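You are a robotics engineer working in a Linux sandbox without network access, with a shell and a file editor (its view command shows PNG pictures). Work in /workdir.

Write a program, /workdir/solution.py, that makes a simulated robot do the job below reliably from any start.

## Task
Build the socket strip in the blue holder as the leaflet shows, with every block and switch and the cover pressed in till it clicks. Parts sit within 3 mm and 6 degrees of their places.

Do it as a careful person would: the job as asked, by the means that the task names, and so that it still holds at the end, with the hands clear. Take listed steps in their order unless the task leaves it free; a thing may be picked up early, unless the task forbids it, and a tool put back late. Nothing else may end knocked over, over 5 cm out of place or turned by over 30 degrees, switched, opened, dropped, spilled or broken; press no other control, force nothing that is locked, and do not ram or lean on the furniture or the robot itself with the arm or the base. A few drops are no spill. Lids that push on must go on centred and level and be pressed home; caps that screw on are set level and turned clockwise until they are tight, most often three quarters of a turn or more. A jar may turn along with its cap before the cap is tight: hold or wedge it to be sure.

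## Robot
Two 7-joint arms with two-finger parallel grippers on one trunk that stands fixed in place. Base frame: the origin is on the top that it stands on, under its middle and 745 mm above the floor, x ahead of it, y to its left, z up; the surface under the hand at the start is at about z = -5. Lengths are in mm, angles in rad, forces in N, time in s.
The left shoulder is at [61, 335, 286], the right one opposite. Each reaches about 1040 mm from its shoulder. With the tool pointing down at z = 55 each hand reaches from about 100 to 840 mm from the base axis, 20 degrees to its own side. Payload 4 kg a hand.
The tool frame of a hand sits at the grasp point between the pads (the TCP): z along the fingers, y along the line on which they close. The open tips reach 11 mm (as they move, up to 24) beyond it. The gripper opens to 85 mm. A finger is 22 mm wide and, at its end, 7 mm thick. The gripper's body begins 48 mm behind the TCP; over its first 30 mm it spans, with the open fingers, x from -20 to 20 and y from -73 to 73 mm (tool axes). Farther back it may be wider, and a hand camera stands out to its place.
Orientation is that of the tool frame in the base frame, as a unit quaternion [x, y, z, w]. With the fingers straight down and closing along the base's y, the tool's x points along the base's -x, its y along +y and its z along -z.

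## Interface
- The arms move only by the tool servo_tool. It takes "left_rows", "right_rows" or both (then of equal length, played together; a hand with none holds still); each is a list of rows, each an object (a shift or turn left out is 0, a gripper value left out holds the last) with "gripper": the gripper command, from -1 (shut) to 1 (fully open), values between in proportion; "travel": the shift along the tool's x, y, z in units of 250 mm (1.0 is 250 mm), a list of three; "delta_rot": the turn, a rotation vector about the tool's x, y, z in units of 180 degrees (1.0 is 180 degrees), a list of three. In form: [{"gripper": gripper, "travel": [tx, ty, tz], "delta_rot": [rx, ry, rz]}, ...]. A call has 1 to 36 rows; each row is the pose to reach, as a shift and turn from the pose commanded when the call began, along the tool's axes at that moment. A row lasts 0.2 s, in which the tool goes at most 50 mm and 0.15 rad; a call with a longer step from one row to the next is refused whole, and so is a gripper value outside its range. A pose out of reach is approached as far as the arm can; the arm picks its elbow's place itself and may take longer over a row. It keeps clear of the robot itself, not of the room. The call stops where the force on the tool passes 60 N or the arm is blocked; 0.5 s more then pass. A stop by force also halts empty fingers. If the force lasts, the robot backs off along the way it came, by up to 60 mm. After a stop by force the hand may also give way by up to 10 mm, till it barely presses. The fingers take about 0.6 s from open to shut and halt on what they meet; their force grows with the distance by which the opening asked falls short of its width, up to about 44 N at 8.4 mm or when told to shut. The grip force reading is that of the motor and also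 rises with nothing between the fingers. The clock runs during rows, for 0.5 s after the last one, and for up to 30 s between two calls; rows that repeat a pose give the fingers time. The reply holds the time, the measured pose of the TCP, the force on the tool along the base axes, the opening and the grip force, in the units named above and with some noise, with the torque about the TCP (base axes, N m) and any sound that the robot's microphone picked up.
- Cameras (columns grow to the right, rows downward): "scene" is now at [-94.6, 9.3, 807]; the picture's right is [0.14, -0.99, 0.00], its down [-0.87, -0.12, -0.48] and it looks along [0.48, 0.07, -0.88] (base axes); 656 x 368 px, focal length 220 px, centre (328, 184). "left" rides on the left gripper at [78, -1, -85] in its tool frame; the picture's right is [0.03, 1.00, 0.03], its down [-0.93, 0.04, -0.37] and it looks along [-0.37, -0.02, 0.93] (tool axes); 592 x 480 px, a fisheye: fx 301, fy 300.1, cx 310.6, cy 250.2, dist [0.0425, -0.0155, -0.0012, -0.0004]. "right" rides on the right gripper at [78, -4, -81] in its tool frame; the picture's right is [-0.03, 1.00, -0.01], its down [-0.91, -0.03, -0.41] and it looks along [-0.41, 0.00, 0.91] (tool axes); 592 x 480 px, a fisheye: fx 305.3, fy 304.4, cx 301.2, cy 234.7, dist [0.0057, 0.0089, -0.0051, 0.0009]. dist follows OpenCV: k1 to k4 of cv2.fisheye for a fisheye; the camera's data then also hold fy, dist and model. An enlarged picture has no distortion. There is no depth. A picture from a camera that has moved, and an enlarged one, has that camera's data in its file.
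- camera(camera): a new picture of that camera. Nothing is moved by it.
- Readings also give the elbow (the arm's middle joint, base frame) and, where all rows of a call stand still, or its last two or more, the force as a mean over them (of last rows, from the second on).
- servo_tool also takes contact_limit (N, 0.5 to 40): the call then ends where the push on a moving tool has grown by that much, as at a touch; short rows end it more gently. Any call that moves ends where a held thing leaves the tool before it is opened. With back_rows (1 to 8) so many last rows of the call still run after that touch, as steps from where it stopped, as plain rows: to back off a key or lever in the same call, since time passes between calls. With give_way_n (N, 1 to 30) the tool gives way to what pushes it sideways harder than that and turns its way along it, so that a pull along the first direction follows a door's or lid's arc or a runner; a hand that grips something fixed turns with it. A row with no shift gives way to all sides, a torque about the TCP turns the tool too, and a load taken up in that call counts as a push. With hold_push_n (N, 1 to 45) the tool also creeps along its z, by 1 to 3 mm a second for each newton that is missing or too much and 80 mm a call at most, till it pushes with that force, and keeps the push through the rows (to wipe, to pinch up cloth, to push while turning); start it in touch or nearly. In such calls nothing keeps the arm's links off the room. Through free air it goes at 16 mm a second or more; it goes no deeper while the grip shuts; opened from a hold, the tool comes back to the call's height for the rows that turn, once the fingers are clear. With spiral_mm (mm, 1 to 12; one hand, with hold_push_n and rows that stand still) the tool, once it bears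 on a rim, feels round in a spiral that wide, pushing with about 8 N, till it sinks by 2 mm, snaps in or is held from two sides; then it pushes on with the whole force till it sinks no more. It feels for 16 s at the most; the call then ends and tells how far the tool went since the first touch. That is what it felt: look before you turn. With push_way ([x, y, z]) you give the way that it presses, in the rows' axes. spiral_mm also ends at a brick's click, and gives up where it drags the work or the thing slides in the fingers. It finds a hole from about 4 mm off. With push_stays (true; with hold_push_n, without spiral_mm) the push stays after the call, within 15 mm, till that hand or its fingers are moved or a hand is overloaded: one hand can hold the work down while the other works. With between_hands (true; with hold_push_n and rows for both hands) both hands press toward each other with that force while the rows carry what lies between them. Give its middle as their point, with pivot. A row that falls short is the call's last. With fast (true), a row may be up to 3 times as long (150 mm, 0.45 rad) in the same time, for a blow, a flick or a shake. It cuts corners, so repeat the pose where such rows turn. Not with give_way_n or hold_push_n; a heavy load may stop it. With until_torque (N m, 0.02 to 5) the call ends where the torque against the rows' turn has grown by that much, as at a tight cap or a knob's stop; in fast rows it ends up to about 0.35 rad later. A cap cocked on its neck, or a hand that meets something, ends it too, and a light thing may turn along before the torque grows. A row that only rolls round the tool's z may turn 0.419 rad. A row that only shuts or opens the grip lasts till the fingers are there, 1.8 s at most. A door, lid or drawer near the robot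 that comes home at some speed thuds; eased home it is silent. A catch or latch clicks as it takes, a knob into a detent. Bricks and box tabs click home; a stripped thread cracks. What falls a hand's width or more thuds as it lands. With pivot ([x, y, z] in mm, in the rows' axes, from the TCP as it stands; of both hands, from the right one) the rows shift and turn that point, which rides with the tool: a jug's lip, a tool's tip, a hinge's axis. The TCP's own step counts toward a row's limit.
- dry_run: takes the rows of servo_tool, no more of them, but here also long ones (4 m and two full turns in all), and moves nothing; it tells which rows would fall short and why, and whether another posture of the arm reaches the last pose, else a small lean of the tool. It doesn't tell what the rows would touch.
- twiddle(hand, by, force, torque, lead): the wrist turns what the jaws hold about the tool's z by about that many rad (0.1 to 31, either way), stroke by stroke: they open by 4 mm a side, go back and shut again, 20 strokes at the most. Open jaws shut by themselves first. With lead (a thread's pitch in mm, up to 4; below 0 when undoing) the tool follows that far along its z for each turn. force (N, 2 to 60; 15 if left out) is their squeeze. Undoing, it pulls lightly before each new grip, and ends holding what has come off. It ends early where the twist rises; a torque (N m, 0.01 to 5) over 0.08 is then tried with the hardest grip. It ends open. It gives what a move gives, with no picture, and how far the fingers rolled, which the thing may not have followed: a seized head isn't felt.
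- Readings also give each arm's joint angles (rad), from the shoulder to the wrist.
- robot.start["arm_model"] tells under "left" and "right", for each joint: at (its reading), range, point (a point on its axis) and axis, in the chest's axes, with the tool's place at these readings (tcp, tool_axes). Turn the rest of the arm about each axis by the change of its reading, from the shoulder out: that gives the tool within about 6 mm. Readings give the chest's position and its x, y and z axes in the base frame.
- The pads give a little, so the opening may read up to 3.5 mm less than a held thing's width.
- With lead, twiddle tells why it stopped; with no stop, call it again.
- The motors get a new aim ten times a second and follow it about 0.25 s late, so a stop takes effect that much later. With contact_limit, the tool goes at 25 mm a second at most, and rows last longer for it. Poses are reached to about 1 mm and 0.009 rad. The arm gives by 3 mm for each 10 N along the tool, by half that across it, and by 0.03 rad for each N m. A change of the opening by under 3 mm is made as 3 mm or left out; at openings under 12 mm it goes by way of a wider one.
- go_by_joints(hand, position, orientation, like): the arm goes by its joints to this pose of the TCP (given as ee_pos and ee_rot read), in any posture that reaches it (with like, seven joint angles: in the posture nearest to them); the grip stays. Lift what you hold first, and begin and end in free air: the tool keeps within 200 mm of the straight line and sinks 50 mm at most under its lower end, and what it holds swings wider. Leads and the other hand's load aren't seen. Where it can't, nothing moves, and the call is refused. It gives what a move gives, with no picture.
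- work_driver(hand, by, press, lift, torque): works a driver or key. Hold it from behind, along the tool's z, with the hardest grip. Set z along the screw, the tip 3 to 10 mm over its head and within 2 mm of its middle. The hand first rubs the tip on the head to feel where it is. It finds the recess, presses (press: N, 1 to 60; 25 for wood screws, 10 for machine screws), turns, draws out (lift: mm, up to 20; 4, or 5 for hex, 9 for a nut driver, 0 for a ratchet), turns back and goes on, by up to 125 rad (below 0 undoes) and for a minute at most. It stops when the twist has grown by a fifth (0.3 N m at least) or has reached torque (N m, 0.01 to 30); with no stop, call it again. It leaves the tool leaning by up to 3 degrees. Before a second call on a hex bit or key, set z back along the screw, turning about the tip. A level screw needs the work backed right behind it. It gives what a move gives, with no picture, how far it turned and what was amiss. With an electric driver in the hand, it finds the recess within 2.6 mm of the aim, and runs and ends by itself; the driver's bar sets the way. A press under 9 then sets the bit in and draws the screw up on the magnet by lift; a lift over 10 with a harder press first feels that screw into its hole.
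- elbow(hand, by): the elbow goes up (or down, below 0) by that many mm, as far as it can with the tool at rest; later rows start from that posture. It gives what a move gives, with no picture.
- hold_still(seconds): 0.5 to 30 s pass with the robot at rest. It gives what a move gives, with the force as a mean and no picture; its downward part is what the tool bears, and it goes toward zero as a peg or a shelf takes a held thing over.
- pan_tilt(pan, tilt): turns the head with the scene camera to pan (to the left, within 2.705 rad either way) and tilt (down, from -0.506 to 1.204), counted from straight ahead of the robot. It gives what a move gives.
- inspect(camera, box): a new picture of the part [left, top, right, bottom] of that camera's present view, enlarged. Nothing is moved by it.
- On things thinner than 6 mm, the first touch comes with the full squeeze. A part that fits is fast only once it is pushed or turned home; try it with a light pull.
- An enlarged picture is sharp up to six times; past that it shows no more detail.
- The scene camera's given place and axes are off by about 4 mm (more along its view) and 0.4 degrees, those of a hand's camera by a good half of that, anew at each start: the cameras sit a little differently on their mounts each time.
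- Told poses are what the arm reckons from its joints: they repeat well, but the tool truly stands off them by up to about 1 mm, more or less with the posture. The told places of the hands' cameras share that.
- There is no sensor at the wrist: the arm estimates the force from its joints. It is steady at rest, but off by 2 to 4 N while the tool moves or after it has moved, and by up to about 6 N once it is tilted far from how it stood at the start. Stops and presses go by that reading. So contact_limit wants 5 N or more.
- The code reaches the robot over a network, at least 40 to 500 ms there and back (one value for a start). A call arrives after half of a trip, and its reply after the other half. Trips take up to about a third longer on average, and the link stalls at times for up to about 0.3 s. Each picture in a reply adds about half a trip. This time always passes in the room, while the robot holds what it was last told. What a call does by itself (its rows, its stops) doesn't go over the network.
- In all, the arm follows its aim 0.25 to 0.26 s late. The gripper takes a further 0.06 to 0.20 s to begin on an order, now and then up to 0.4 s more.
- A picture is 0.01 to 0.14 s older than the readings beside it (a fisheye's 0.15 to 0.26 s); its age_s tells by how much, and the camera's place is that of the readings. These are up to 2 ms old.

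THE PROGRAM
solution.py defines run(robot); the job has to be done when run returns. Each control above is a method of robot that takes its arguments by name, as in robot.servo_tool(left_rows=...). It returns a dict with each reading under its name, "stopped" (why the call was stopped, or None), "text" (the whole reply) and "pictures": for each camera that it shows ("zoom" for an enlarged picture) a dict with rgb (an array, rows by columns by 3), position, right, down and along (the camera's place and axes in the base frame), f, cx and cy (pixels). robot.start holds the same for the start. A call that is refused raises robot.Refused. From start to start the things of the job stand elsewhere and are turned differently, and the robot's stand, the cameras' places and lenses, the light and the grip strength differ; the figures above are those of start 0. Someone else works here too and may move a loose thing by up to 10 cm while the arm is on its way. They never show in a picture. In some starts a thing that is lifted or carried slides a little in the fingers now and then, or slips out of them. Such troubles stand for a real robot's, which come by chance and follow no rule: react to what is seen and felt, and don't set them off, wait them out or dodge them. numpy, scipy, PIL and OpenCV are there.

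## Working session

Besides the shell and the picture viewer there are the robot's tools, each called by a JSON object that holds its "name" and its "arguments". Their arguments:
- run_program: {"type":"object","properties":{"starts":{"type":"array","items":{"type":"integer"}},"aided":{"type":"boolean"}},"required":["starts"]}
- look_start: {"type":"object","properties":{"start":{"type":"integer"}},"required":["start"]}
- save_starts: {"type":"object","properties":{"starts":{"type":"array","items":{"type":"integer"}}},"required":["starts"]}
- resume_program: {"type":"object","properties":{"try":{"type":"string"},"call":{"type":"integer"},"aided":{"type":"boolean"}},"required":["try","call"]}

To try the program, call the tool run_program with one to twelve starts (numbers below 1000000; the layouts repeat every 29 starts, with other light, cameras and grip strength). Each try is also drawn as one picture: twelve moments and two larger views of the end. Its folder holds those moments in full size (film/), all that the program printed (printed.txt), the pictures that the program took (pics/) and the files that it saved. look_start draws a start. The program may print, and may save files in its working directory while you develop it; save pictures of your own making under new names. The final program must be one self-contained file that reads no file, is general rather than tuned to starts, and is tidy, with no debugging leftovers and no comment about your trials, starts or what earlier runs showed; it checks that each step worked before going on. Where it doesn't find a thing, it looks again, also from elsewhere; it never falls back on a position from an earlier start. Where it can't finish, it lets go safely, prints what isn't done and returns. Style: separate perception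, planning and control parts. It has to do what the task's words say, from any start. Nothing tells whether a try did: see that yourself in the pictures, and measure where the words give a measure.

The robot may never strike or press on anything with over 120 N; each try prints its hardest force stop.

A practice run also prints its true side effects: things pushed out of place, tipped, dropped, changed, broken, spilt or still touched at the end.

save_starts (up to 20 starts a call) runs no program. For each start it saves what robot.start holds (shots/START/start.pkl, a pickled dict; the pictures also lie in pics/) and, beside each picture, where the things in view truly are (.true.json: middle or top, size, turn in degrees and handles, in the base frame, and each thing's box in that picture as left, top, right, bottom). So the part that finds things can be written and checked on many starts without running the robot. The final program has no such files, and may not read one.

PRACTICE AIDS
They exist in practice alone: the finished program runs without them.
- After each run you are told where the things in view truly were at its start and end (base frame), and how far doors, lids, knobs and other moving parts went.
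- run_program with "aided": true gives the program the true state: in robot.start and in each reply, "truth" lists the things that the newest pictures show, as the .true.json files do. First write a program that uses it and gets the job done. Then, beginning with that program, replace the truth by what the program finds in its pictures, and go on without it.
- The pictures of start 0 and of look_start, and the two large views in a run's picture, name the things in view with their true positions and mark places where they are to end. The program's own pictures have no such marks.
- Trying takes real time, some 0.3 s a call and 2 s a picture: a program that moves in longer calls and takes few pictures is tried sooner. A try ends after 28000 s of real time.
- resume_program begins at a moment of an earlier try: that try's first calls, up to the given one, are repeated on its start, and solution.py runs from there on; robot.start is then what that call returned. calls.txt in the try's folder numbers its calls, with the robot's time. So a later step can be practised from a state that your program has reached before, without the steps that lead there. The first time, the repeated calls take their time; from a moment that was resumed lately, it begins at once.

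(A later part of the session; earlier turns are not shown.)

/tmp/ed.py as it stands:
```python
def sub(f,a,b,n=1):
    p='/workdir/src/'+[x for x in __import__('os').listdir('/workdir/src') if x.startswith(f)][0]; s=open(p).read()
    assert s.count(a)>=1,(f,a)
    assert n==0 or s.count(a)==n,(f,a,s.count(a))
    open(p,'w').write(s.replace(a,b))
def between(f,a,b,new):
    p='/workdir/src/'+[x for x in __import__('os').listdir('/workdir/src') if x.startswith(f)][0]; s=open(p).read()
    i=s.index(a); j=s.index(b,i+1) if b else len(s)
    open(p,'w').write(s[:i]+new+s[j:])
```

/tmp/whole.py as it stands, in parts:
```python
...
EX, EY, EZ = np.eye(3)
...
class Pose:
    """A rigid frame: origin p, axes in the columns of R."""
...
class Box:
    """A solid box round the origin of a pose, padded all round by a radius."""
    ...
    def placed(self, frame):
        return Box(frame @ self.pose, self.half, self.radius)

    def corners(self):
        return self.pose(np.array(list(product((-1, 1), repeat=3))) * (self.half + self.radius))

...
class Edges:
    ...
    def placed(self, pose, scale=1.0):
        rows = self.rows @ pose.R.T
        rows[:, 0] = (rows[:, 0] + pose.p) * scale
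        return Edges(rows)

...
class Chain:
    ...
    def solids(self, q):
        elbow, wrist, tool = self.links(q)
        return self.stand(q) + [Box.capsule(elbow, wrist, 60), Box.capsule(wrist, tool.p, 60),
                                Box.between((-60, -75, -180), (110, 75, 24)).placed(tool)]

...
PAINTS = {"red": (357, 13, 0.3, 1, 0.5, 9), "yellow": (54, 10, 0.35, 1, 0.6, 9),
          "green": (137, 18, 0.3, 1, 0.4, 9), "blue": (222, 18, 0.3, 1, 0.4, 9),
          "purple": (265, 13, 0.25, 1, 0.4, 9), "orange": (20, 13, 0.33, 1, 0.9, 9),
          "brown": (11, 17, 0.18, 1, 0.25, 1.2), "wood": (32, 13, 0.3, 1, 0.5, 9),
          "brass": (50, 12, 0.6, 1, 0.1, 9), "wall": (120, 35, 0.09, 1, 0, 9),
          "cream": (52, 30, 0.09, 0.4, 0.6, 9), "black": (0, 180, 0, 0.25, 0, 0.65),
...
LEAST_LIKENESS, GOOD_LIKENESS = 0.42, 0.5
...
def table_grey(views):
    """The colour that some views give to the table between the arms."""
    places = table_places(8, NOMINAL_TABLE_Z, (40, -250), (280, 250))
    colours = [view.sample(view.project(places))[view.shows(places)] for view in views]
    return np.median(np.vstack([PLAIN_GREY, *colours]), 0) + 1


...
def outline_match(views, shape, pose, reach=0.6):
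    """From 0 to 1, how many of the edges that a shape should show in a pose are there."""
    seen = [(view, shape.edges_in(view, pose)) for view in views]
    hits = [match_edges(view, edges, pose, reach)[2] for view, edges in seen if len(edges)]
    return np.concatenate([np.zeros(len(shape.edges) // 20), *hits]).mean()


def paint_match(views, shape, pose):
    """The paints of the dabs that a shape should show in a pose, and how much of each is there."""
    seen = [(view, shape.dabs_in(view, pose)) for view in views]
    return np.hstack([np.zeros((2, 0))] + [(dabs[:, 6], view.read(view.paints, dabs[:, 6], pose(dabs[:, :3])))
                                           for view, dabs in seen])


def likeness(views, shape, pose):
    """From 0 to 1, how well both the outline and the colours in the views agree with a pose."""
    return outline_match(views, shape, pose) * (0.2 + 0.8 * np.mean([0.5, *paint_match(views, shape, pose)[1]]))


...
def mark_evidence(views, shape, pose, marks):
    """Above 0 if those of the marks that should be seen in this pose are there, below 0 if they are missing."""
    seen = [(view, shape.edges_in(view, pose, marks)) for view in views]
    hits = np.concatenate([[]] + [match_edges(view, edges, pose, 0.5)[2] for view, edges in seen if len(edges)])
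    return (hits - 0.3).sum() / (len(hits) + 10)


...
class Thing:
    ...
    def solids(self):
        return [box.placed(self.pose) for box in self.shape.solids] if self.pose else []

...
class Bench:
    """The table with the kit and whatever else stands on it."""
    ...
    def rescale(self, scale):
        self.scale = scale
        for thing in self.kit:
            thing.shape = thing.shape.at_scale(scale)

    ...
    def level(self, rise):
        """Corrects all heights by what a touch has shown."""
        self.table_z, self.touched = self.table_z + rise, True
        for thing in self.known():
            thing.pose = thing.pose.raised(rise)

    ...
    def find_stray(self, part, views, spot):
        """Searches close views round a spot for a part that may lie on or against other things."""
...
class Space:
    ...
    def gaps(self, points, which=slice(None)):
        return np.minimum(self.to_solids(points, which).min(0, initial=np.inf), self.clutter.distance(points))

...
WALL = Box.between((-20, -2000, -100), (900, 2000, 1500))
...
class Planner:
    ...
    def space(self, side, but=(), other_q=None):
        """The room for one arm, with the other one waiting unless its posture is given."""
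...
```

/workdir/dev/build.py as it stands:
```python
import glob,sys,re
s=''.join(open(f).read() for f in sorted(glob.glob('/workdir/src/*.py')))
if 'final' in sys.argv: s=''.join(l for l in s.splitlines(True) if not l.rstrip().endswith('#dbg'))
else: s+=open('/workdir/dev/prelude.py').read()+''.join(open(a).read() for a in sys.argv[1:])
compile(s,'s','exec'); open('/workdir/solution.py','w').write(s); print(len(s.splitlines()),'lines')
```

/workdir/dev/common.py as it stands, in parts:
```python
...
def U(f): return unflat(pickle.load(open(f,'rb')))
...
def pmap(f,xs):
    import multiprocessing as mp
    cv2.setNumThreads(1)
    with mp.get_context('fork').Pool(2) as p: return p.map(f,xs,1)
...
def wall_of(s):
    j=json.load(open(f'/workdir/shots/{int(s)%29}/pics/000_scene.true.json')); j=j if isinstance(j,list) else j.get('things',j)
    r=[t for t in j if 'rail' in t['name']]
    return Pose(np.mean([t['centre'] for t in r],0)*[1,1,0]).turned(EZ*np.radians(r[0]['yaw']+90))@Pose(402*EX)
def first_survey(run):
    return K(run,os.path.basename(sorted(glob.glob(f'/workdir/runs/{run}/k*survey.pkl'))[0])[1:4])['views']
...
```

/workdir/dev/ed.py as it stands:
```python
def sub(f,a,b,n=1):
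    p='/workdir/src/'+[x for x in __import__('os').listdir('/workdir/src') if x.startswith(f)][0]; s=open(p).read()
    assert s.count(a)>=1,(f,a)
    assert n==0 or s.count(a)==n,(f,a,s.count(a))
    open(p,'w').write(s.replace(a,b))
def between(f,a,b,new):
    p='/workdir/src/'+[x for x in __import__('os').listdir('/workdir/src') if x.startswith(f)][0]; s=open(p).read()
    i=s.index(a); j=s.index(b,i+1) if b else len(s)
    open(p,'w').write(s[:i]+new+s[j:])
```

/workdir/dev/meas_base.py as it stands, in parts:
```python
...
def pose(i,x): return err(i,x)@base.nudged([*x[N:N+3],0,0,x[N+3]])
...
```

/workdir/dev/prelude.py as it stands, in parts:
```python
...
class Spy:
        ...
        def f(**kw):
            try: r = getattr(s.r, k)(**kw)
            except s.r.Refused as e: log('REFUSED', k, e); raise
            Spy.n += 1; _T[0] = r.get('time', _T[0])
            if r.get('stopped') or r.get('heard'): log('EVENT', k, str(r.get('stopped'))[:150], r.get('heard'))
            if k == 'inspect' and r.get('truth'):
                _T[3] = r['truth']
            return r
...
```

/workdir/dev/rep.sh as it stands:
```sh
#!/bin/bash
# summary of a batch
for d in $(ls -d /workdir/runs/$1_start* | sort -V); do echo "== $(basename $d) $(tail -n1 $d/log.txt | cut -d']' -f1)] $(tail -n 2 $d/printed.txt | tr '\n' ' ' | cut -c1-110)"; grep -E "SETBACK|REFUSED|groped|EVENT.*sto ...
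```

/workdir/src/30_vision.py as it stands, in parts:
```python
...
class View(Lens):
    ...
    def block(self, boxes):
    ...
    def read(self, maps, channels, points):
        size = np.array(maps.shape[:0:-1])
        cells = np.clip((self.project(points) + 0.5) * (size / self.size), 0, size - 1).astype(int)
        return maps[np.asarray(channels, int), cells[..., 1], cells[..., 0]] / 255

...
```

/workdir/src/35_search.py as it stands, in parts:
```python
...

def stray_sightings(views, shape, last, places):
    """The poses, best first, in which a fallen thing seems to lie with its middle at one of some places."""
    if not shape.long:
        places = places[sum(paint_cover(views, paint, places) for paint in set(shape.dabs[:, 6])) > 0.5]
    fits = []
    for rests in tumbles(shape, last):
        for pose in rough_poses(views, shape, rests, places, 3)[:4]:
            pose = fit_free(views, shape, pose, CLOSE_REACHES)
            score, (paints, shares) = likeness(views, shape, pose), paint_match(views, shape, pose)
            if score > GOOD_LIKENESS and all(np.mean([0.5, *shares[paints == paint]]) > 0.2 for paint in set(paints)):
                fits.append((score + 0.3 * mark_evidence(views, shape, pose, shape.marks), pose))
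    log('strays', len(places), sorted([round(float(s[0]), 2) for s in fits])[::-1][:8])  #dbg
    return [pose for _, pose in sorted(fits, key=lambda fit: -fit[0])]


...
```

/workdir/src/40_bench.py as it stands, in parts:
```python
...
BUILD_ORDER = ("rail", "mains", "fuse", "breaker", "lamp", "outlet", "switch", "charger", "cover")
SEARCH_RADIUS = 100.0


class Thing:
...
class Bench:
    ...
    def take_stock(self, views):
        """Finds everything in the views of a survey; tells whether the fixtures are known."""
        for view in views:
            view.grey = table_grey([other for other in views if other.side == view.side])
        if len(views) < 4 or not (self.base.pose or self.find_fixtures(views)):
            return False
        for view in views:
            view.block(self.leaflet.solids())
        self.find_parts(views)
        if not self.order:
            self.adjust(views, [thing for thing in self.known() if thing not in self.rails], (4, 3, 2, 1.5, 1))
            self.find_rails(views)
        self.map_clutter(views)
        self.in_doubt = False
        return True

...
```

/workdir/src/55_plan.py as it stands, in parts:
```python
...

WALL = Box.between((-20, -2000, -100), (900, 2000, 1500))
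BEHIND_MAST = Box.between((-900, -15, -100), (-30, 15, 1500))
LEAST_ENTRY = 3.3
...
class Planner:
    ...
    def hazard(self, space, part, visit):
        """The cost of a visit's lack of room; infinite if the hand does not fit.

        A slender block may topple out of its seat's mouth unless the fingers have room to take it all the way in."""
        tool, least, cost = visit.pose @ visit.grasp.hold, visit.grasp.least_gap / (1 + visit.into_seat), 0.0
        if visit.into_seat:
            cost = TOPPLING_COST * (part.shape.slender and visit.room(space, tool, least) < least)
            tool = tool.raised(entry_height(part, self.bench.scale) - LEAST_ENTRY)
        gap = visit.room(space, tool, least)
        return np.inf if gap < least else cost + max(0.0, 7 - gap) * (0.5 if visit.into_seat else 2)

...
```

View /tmp/m.png

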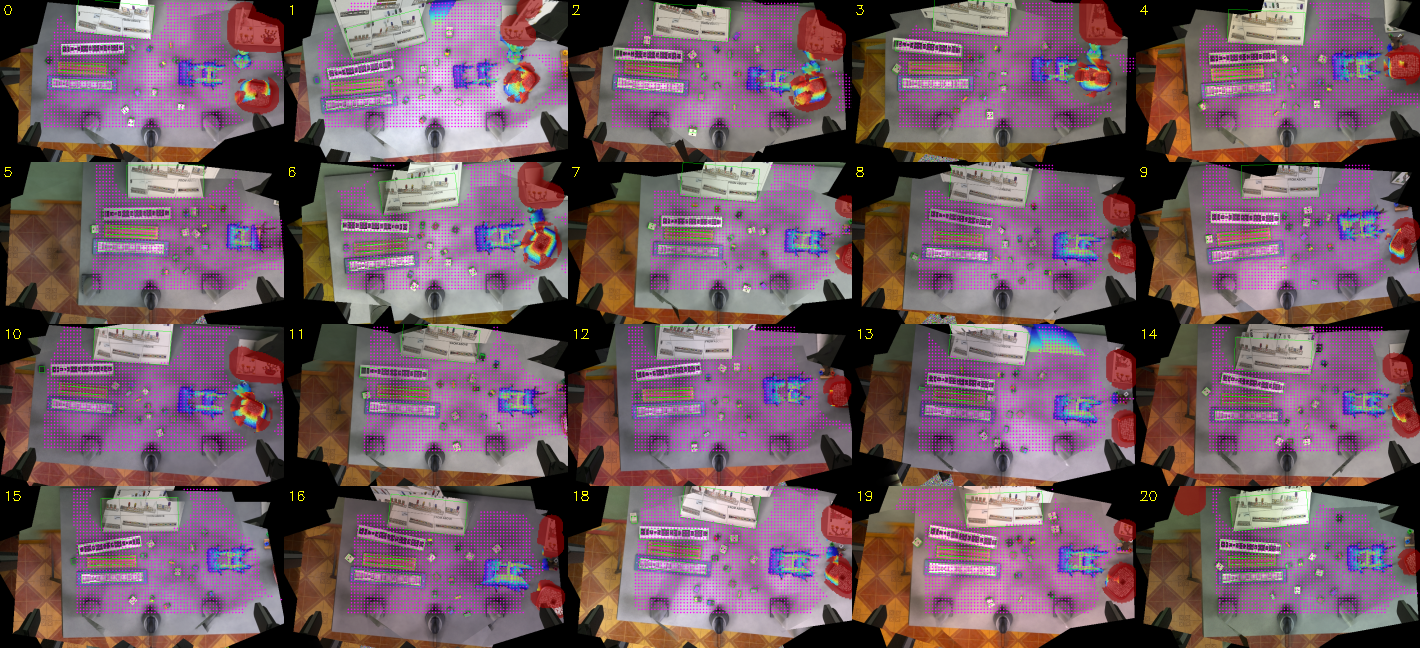

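```bash
cd /workdir && cat > /tmp/e.py <<'E'
exec(open('/workdir/dev/ed.py').read())
sub('55','WALL = Box.between((-20, -2000, -100), (900, 2000, 1500))\n','')
sub('40','SEARCH_RADIUS = 100.0\n','SEARCH_RADIUS = 100.0\nWALL = Box.between((-20, -2000, 0), (900, 2000, 1500))\n')
sub('40','view.block(self.leaflet.solids())','view.block([WALL.placed(self.wall), *self.leaflet.solids()])')
E
python /tmp/e.py; ls runs/*/k*drop.pkl | cut -d/ -f2 | uniq -c | tr '\n' ' '; echo; for d in runs/02[79]_* runs/03*; do grep -A1 strays $d/log.txt 2>/dev/null| grep -B1 "True$" | grep -v '^--' | sed 's/.*strays [0-9]* \[\([0-9.]*\).*/\1/; s/.*stray \([a-z ]*\) [0-9] .*/\1/' | tr '\n' ' ' | sed "s#^#$(basename $d) #; s/\$/\n/"; done; bash dev/rep.sh 039 8 120 | grep -v "039_start1[479]" | head -70
```

```text
      3 027_start3       3 027_start4       7 027_start5       7 027_start6       3 027_start7       3 027_start8      29 029_start60       7 029_start66      39 039_start14 
039_start14 0.65 mains 0.64 mains 0.59 mains 0.59 mains 
== 039_start12 [1555 1353 c960] The socket strip is built. 
[260 273 c137] EVENT stopped in row 2 (right hand): it sank and bears again, or is held from two sides
[260 273 c137] groped [-0.01 -0.75 -1.68] False
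[463 441 c257] REFUSED go_by_joints it found no way there; nothing moved
[499 488 c271] groped [-1.06 -2.94  4.84] False
[718 667 c408] EVENT stopped in row 2 (right hand): it sank and bears again, or is held from two sides
[718 667 c408] groped [ 0.04 -0.04 -0.2 ] True
== 039_start13 [1774 1512 c1117] The socket strip is built. 
[472 457 c286] EVENT stopped in row 2 (left hand): it sank and bears again, or is held from two sides
[472 457 c286] groped [-2.24 -0.34  0.42] True
[714 656 c447] EVENT stopped in row 2 (right hand): it sank and bears again, or is held from two sides
[714 656 c447] groped [-0.34 -1.69 -0.4 ] True
[1093 942 c703] EVENT go_by_joints stopped (left hand): the held thing left the tool
[1095 943 c705] SETBACK the left arm fell short: stopped (left hand): the held thing left the tool
[1733 1464 c1084] REFUSED go_by_joints it found no way there; nothing moved
[1733 1464 c1084] REFUSED go_by_joints it found no way there; nothing moved
[199 220 c88] EVENT stopped in row 2 (left hand): it sank and bears again, or is held from two sides
[199 220 c88] groped [ 1.57  0.87 -0.96] False
[410 405 c218] REFUSED go_by_joints it found no way there; nothing moved
[420 413 c221] EVENT go_by_joints stopped (right hand): the held thing left the tool
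[423 415 c223] SETBACK the right arm fell short: stopped (right hand): the held thing left the tool
[1224 1018 c640] SETBACK the mains is not where it was
[1403 1154 c706] SETBACK the mains is not where it was
[1581 1295 c780] SETBACK the fingers missed the mains
== 039_start15 [2001 1667 c1083] The socket strip is built. 
[581 551 c326] EVENT stopped in row 2 (right hand): it sank and bears again, or is held from two sides
[581 551 c326] groped [ 0.53 -1.01 -0.95] True
[840 740 c466] EVENT stopped in row 2 (right hand): it sank and bears again, or is held from two sides
[840 740 c466] groped [ 0.23 -0.35 -1.37] True
[978 836 c544] SETBACK the outlet is not where it was
[2001 1667 c1083] EVENT stopped in row 3 (left hand): the held thing left the tool
== 039_start16 [1901 1652 c1119] The socket strip is built. 
[450 462 c267] SETBACK the fingers missed the fuse
[625 595 c342] EVENT stopped in row 2 (left hand): it sank and bears again, or is held from two sides
[625 595 c342] groped [ 1.27 -1.38  0.3 ] True
[876 774 c497] EVENT stopped in row 2 (right hand): it sank and bears again, or is held from two sides
[876 774 c497] groped [-0.03 -1.16 -0.06] True
[38 26 c18] EVENT go_by_joints stopped (right hand): the force on the tool passed its limit at 62 N (the readings are fr
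[40 27 c19] EVENT go_by_joints stopped (right hand): the force on the tool passed its limit at 64 N (the readings are fr
[43 29 c20] EVENT go_by_joints stopped (right hand): the force on the tool passed its limit at 63 N (the readings are fr
[46 31 c21] EVENT go_by_joints stopped (right hand): the force on the tool passed its limit at 64 N (the readings are fr
[48 32 c22] EVENT go_by_joints stopped (right hand): the force on the tool passed its limit at 62 N (the readings are fr
[49 33 c23] EVENT go_by_joints stopped (right hand): the force on the tool passed its limit at 86 N (the readings are fr
[51 34 c24] EVENT go_by_joints stopped (right hand): the force on the tool passed its limit at 71 N (the readings are fr
[52 36 c25] EVENT go_by_joints stopped (right hand): the force on the tool passed its limit at 62 N (the readings are fr
== 039_start18 [1772 1537 c1116] The socket strip is built. 
[458 463 c292] EVENT go_by_joints stopped (left hand): the held thing left the tool
[460 465 c294] SETBACK the left arm fell short: stopped (left hand): the held thing left the tool
[587 560 c344] EVENT stopped in row 2 (left hand): it sank and bears again, or is held from two sides
[587 560 c344] groped [-0.21 -4.    3.03] False
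[768 699 c464] SETBACK the fingers missed the lamp
[888 782 c516] REFUSED go_by_joints it found no way there; nothing moved
[893 785 c518] REFUSED go_by_joints it found no way there; nothing moved
[952 834 c552] EVENT stopped in row 2 (right hand): it sank and bears again, or is held from two sides
[82 61 c39] SETBACK the holder, the rack or the leaflet is not in sight
[161 183 c67] SETBACK no way to press on the base
[161 184 c67] SETBACK no way to press on the base
[161 184 c67] SETBACK no way to press on the base
[161 184 c67] SETBACK no way to press on the base
[161 185 c67] SETBACK no way to press on the base
[161 185 c67] SETBACK no way to press on the base
[161 185 c67] SETBACK no way to press on the base
== 039_start20 [2137 1773 c1149] The socket strip is built. 
[132 149 c49] EVENT stopped in row 3 (left hand): the held thing left the tool
[576 565 c312] groped [0.93 0.48 4.4 ] False
[786 702 c420] SETBACK the fingers missed the lamp
[1003 828 c512] EVENT stopped in row 2 (right hand): it sank and bears again, or is held from two sides
[1003 828 c512] groped [-0.09 -1.41 -0.71] True
[1104 899 c565] SETBACK the fingers missed the outlet
== 039_start21 [2410 1951 c1289] The socket strip is built. 
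```

```bash
cd /workdir && cat > dev/straytest2.py <<'E'
exec(open('/workdir/dev/common.py').read())
def bench_from(d):
    b=Bench(); b.rescale(d['scale']); b.table_z=d['table_z']; b.touched=True
    for t,(p,s,*f) in zip([b.leaflet]+b.kit,d['things']): t.pose,t.seat=p,s; t.examined,t.entered,t.seated=f
    return b
def log(*a): pass
def one(f):
    run=f.split('/')[-2]; d=U(f); n,spot,bd=d['extra']; b=bench_from(bd); V=d['views']; b.level(.9*('027' in f)); b.wall=wall_of(run[9:])
    S=first_survey(run)
    for v in V: v.depths=v.depths.astype(np.float32); v.grey=table_grey([o for o in S if o.side==v.side])
    part=[p for p in b.parts if str(p)==n and not p.pose][0]; part.last_pose=Pose(spot,b.base.pose.R)
    if len(V)<2: return
    b.find_stray(part,V,spot); pose=part.pose
    T=[t for t in d['truth'] if (part.colour or part.kind)+' ' in t['name']+' ']
    if not pose:
        if T and min(np.linalg.norm((t['centre']-spot)[:2]) for t in T)<100: print(f[14:-8],n,'MISSED',flush=True)
        return
    sh=part.shape; pm=paint_match(V,sh,pose)
    print(f[14:-8],n,'err',T and round(min(np.linalg.norm(t['centre']-pose.p) for t in T)),'like %.2f out %.2f fine %.2f marks %.2f'%(likeness(V,sh,pose),outline_match(V,sh,pose),outline_match(V,sh,pose,.3),mark_evidence(V,sh,pose,sh.marks)),'paint',[round(float(pm[1][pm[0]==p].mean()),2) for p in set(pm[0])],'low %.0f'%(sh.body.placed(pose).corners()[:,2].min()-b.table_z),flush=True)
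fs=[f for a in sys.argv[1:] for f in sorted(glob.glob(f'/workdir/runs/{a}drop.pkl'))]
pmap(one,fs)
E
time python dev/straytest2.py '027*/k*' '029*66/k*' '039*/k0[3-6]*'
```

```text
027_start3/k006 rail err 1 like 0.88 out 0.93 fine 0.93 marks 0.00 paint [0.95] low -4
027_start3/k004 rail err 1 like 0.91 out 0.93 fine 0.93 marks 0.00 paint [0.99] low -1
027_start4/k004 rail err 1 like 0.67 out 0.89 fine 0.89 marks 0.00 paint [0.71] low 1
027_start3/k008 cover err 184 like 0.67 out 0.70 fine 0.70 marks -0.12 paint [1.0] low 8
027_start4/k006 rail MISSED
027_start4/k008 cover err 2 like 0.57 out 0.91 fine 0.91 marks 0.66 paint [0.35, 0.63] low 13
027_start5/k041 blue switch err 2 like 0.67 out 0.91 fine 0.91 marks 0.59 paint [1.0, 0.36] low 34
027_start5/k045 yellow switch err 2 like 0.73 out 0.92 fine 0.92 marks 0.59 paint [0.77, 0.75] low 19
027_start5/k049 outlet err 1 like 0.58 out 0.77 fine 0.77 marks 0.18 paint [0.69] low -1
027_start5/k047 breaker err 1 like 0.72 out 0.86 fine 0.86 marks 0.53 paint [1.0, 0.73] low 13
027_start5/k051 mains err 0 like 0.73 out 0.86 fine 0.86 marks 0.45 paint [0.82] low -0
027_start5/k053 cover err 64 like 0.66 out 0.89 fine 0.89 marks 0.58 paint [0.21, 0.92] low -0
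027_start6/k036 lamp err 1 like 0.65 out 0.87 fine 0.87 marks 0.47 paint [0.7] low 18
027_start6/k038 blue switch err 3 like 0.81 out 0.85 fine 0.85 marks 0.58 paint [1.0, 0.93] low 2
027_start6/k040 outlet err 2 like 0.69 out 0.72 fine 0.72 marks 0.48 paint [0.95] low 2
027_start6/k042 fuse err 1 like 0.83 out 0.86 fine 0.86 marks 0.48 paint [0.97] low -2
027_start6/k046 yellow switch err 3 like 0.66 out 0.88 fine 0.88 marks 0.59 paint [1.0, 0.5] low 12
027_start6/k044 outlet err 0 like 0.66 out 0.72 fine 0.72 marks -0.06 paint [0.91] low 0
027_start6/k048 cover MISSED
027_start7/k004 rail err 1 like 0.91 out 0.92 fine 0.92 marks 0.00 paint [1.0] low -2
027_start7/k006 rail err 4 like 0.85 out 0.94 fine 0.94 marks 0.00 paint [0.88] low 5
027_start7/k008 cover MISSED
027_start8/k004 rail err 3 like 0.73 out 0.92 fine 0.92 marks 0.00 paint [0.76] low 12
027_start8/k006 rail err 1 like 0.91 out 0.97 fine 0.97 marks 0.00 paint [0.93] low -2
029_start66/k039 lamp err 1 like 0.77 out 0.90 fine 0.90 marks 0.53 paint [0.83] low 17
027_start8/k008 cover MISSED
029_start66/k042 lamp err 1 like 0.71 out 0.93 fine 0.93 marks 0.57 paint [0.7] low 17
029_start66/k045 lamp err 1 like 0.68 out 0.84 fine 0.84 marks 0.56 paint [0.78] low 16
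029_start66/k048 lamp err 1 like 0.80 out 0.94 fine 0.94 marks 0.53 paint [0.84] low 17
029_start66/k051 lamp err 0 like 0.72 out 0.93 fine 0.93 marks 0.56 paint [0.73] low 17
029_start66/k054 lamp err 1 like 0.73 out 0.91 fine 0.91 marks 0.56 paint [0.76] low 16
029_start66/k057 lamp err 0 like 0.74 out 0.90 fine 0.90 marks 0.53 paint [0.78] low 16
039_start14/k042 mains err [] like 0.64 out 0.67 fine 0.67 marks 0.04 paint [1.0] low 15
039_start14/k046 mains err [] like 0.55 out 0.58 fine 0.58 marks 0.13 paint [0.98] low 6
039_start14/k050 mains err [] like 0.40 out 0.51 fine 0.51 marks 0.14 paint [0.75] low 12
039_start14/k055 mains err [] like 0.49 out 0.54 fine 0.54 marks 0.18 paint [0.92] low 15
039_start14/k058 mains err [] like 0.43 out 0.59 fine 0.59 marks 0.33 paint [0.66] low 18
039_start14/k061 mains err [] like 0.51 out 0.57 fine 0.57 marks 0.01 paint [0.88] low 13
039_start14/k069 mains err [] like 0.59 out 0.63 fine 0.63 marks 0.00 paint [1.0] low -3
real	4m21.697s
user	8m35.782s
sys	0m1.232s
```

```bash
cd /workdir && cat > /tmp/e.py <<'E'
exec(open('/workdir/dev/ed.py').read())
sub('35','''            score, (paints, shares) = likeness(views, shape, pose), paint_match(views, shape, pose)
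            if score > GOOD_LIKENESS and all(np.mean([0.5, *shares[paints == paint]]) > 0.2 for paint in set(paints)):
''','''            score = likeness(views, shape, pose)
            if score > GOOD_LIKENESS and is_credible(views, shape, pose):
''')
sub('35','def stray_sightings','''def is_credible(views, shape, pose):
    """Whether each paint of a shape shows; what is all black needs a close outline, as holes look like it too."""
    paints, shares = paint_match(views, shape, pose)
    if set(paints) <= {list(PAINTS).index("black")} and outline_match(views, shape, pose) < 0.74:
        return False
    return all(np.mean([0.5, *shares[paints == paint]]) > 0.2 for paint in set(paints))


def stray_sightings''')
sub('55','''        A slender block may topple out of its seat's mouth unless the fingers have room to take it all the way in."""
        tool, least, cost = visit.pose @ visit.grasp.hold, visit.grasp.least_gap / (1 + visit.into_seat), 0.0
''','''        Near tall things the way may have to lead high over them. A slender block may topple out of its seat's mouth
        unless the fingers have room to take it all the way in."""
        tool, least = visit.pose @ visit.grasp.hold, visit.grasp.least_gap / (1 + visit.into_seat)
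        cost = max(0.0, 160 - space.gaps(visit.pose.p + [200 * EZ])[0]) / 6
''')
E
python /tmp/e.py; python dev/plantest.py 14 19 2 && python dev/build.py
```

```text
14 [230. 226.] 31 carries 1 right presses 38s fuse:L40>40L40>50R0>0[7](5s)pl14 lamp:L0>0L40>50R0>0[7](4s)pl20
19 [277. 226.] 27 carries 0 right presses 40s fuse:L40>50L10>10[7](3s)pl7 lamp:L0>0L40>50L20>20[7](3s)pl7
2 [266. 380.] 29 carries 0 right presses 24s fuse:L50>40L0>0[-7](3s)pl0 lamp:L10>10L40>50L0>0[7](2s)pl0
2332 lines
```

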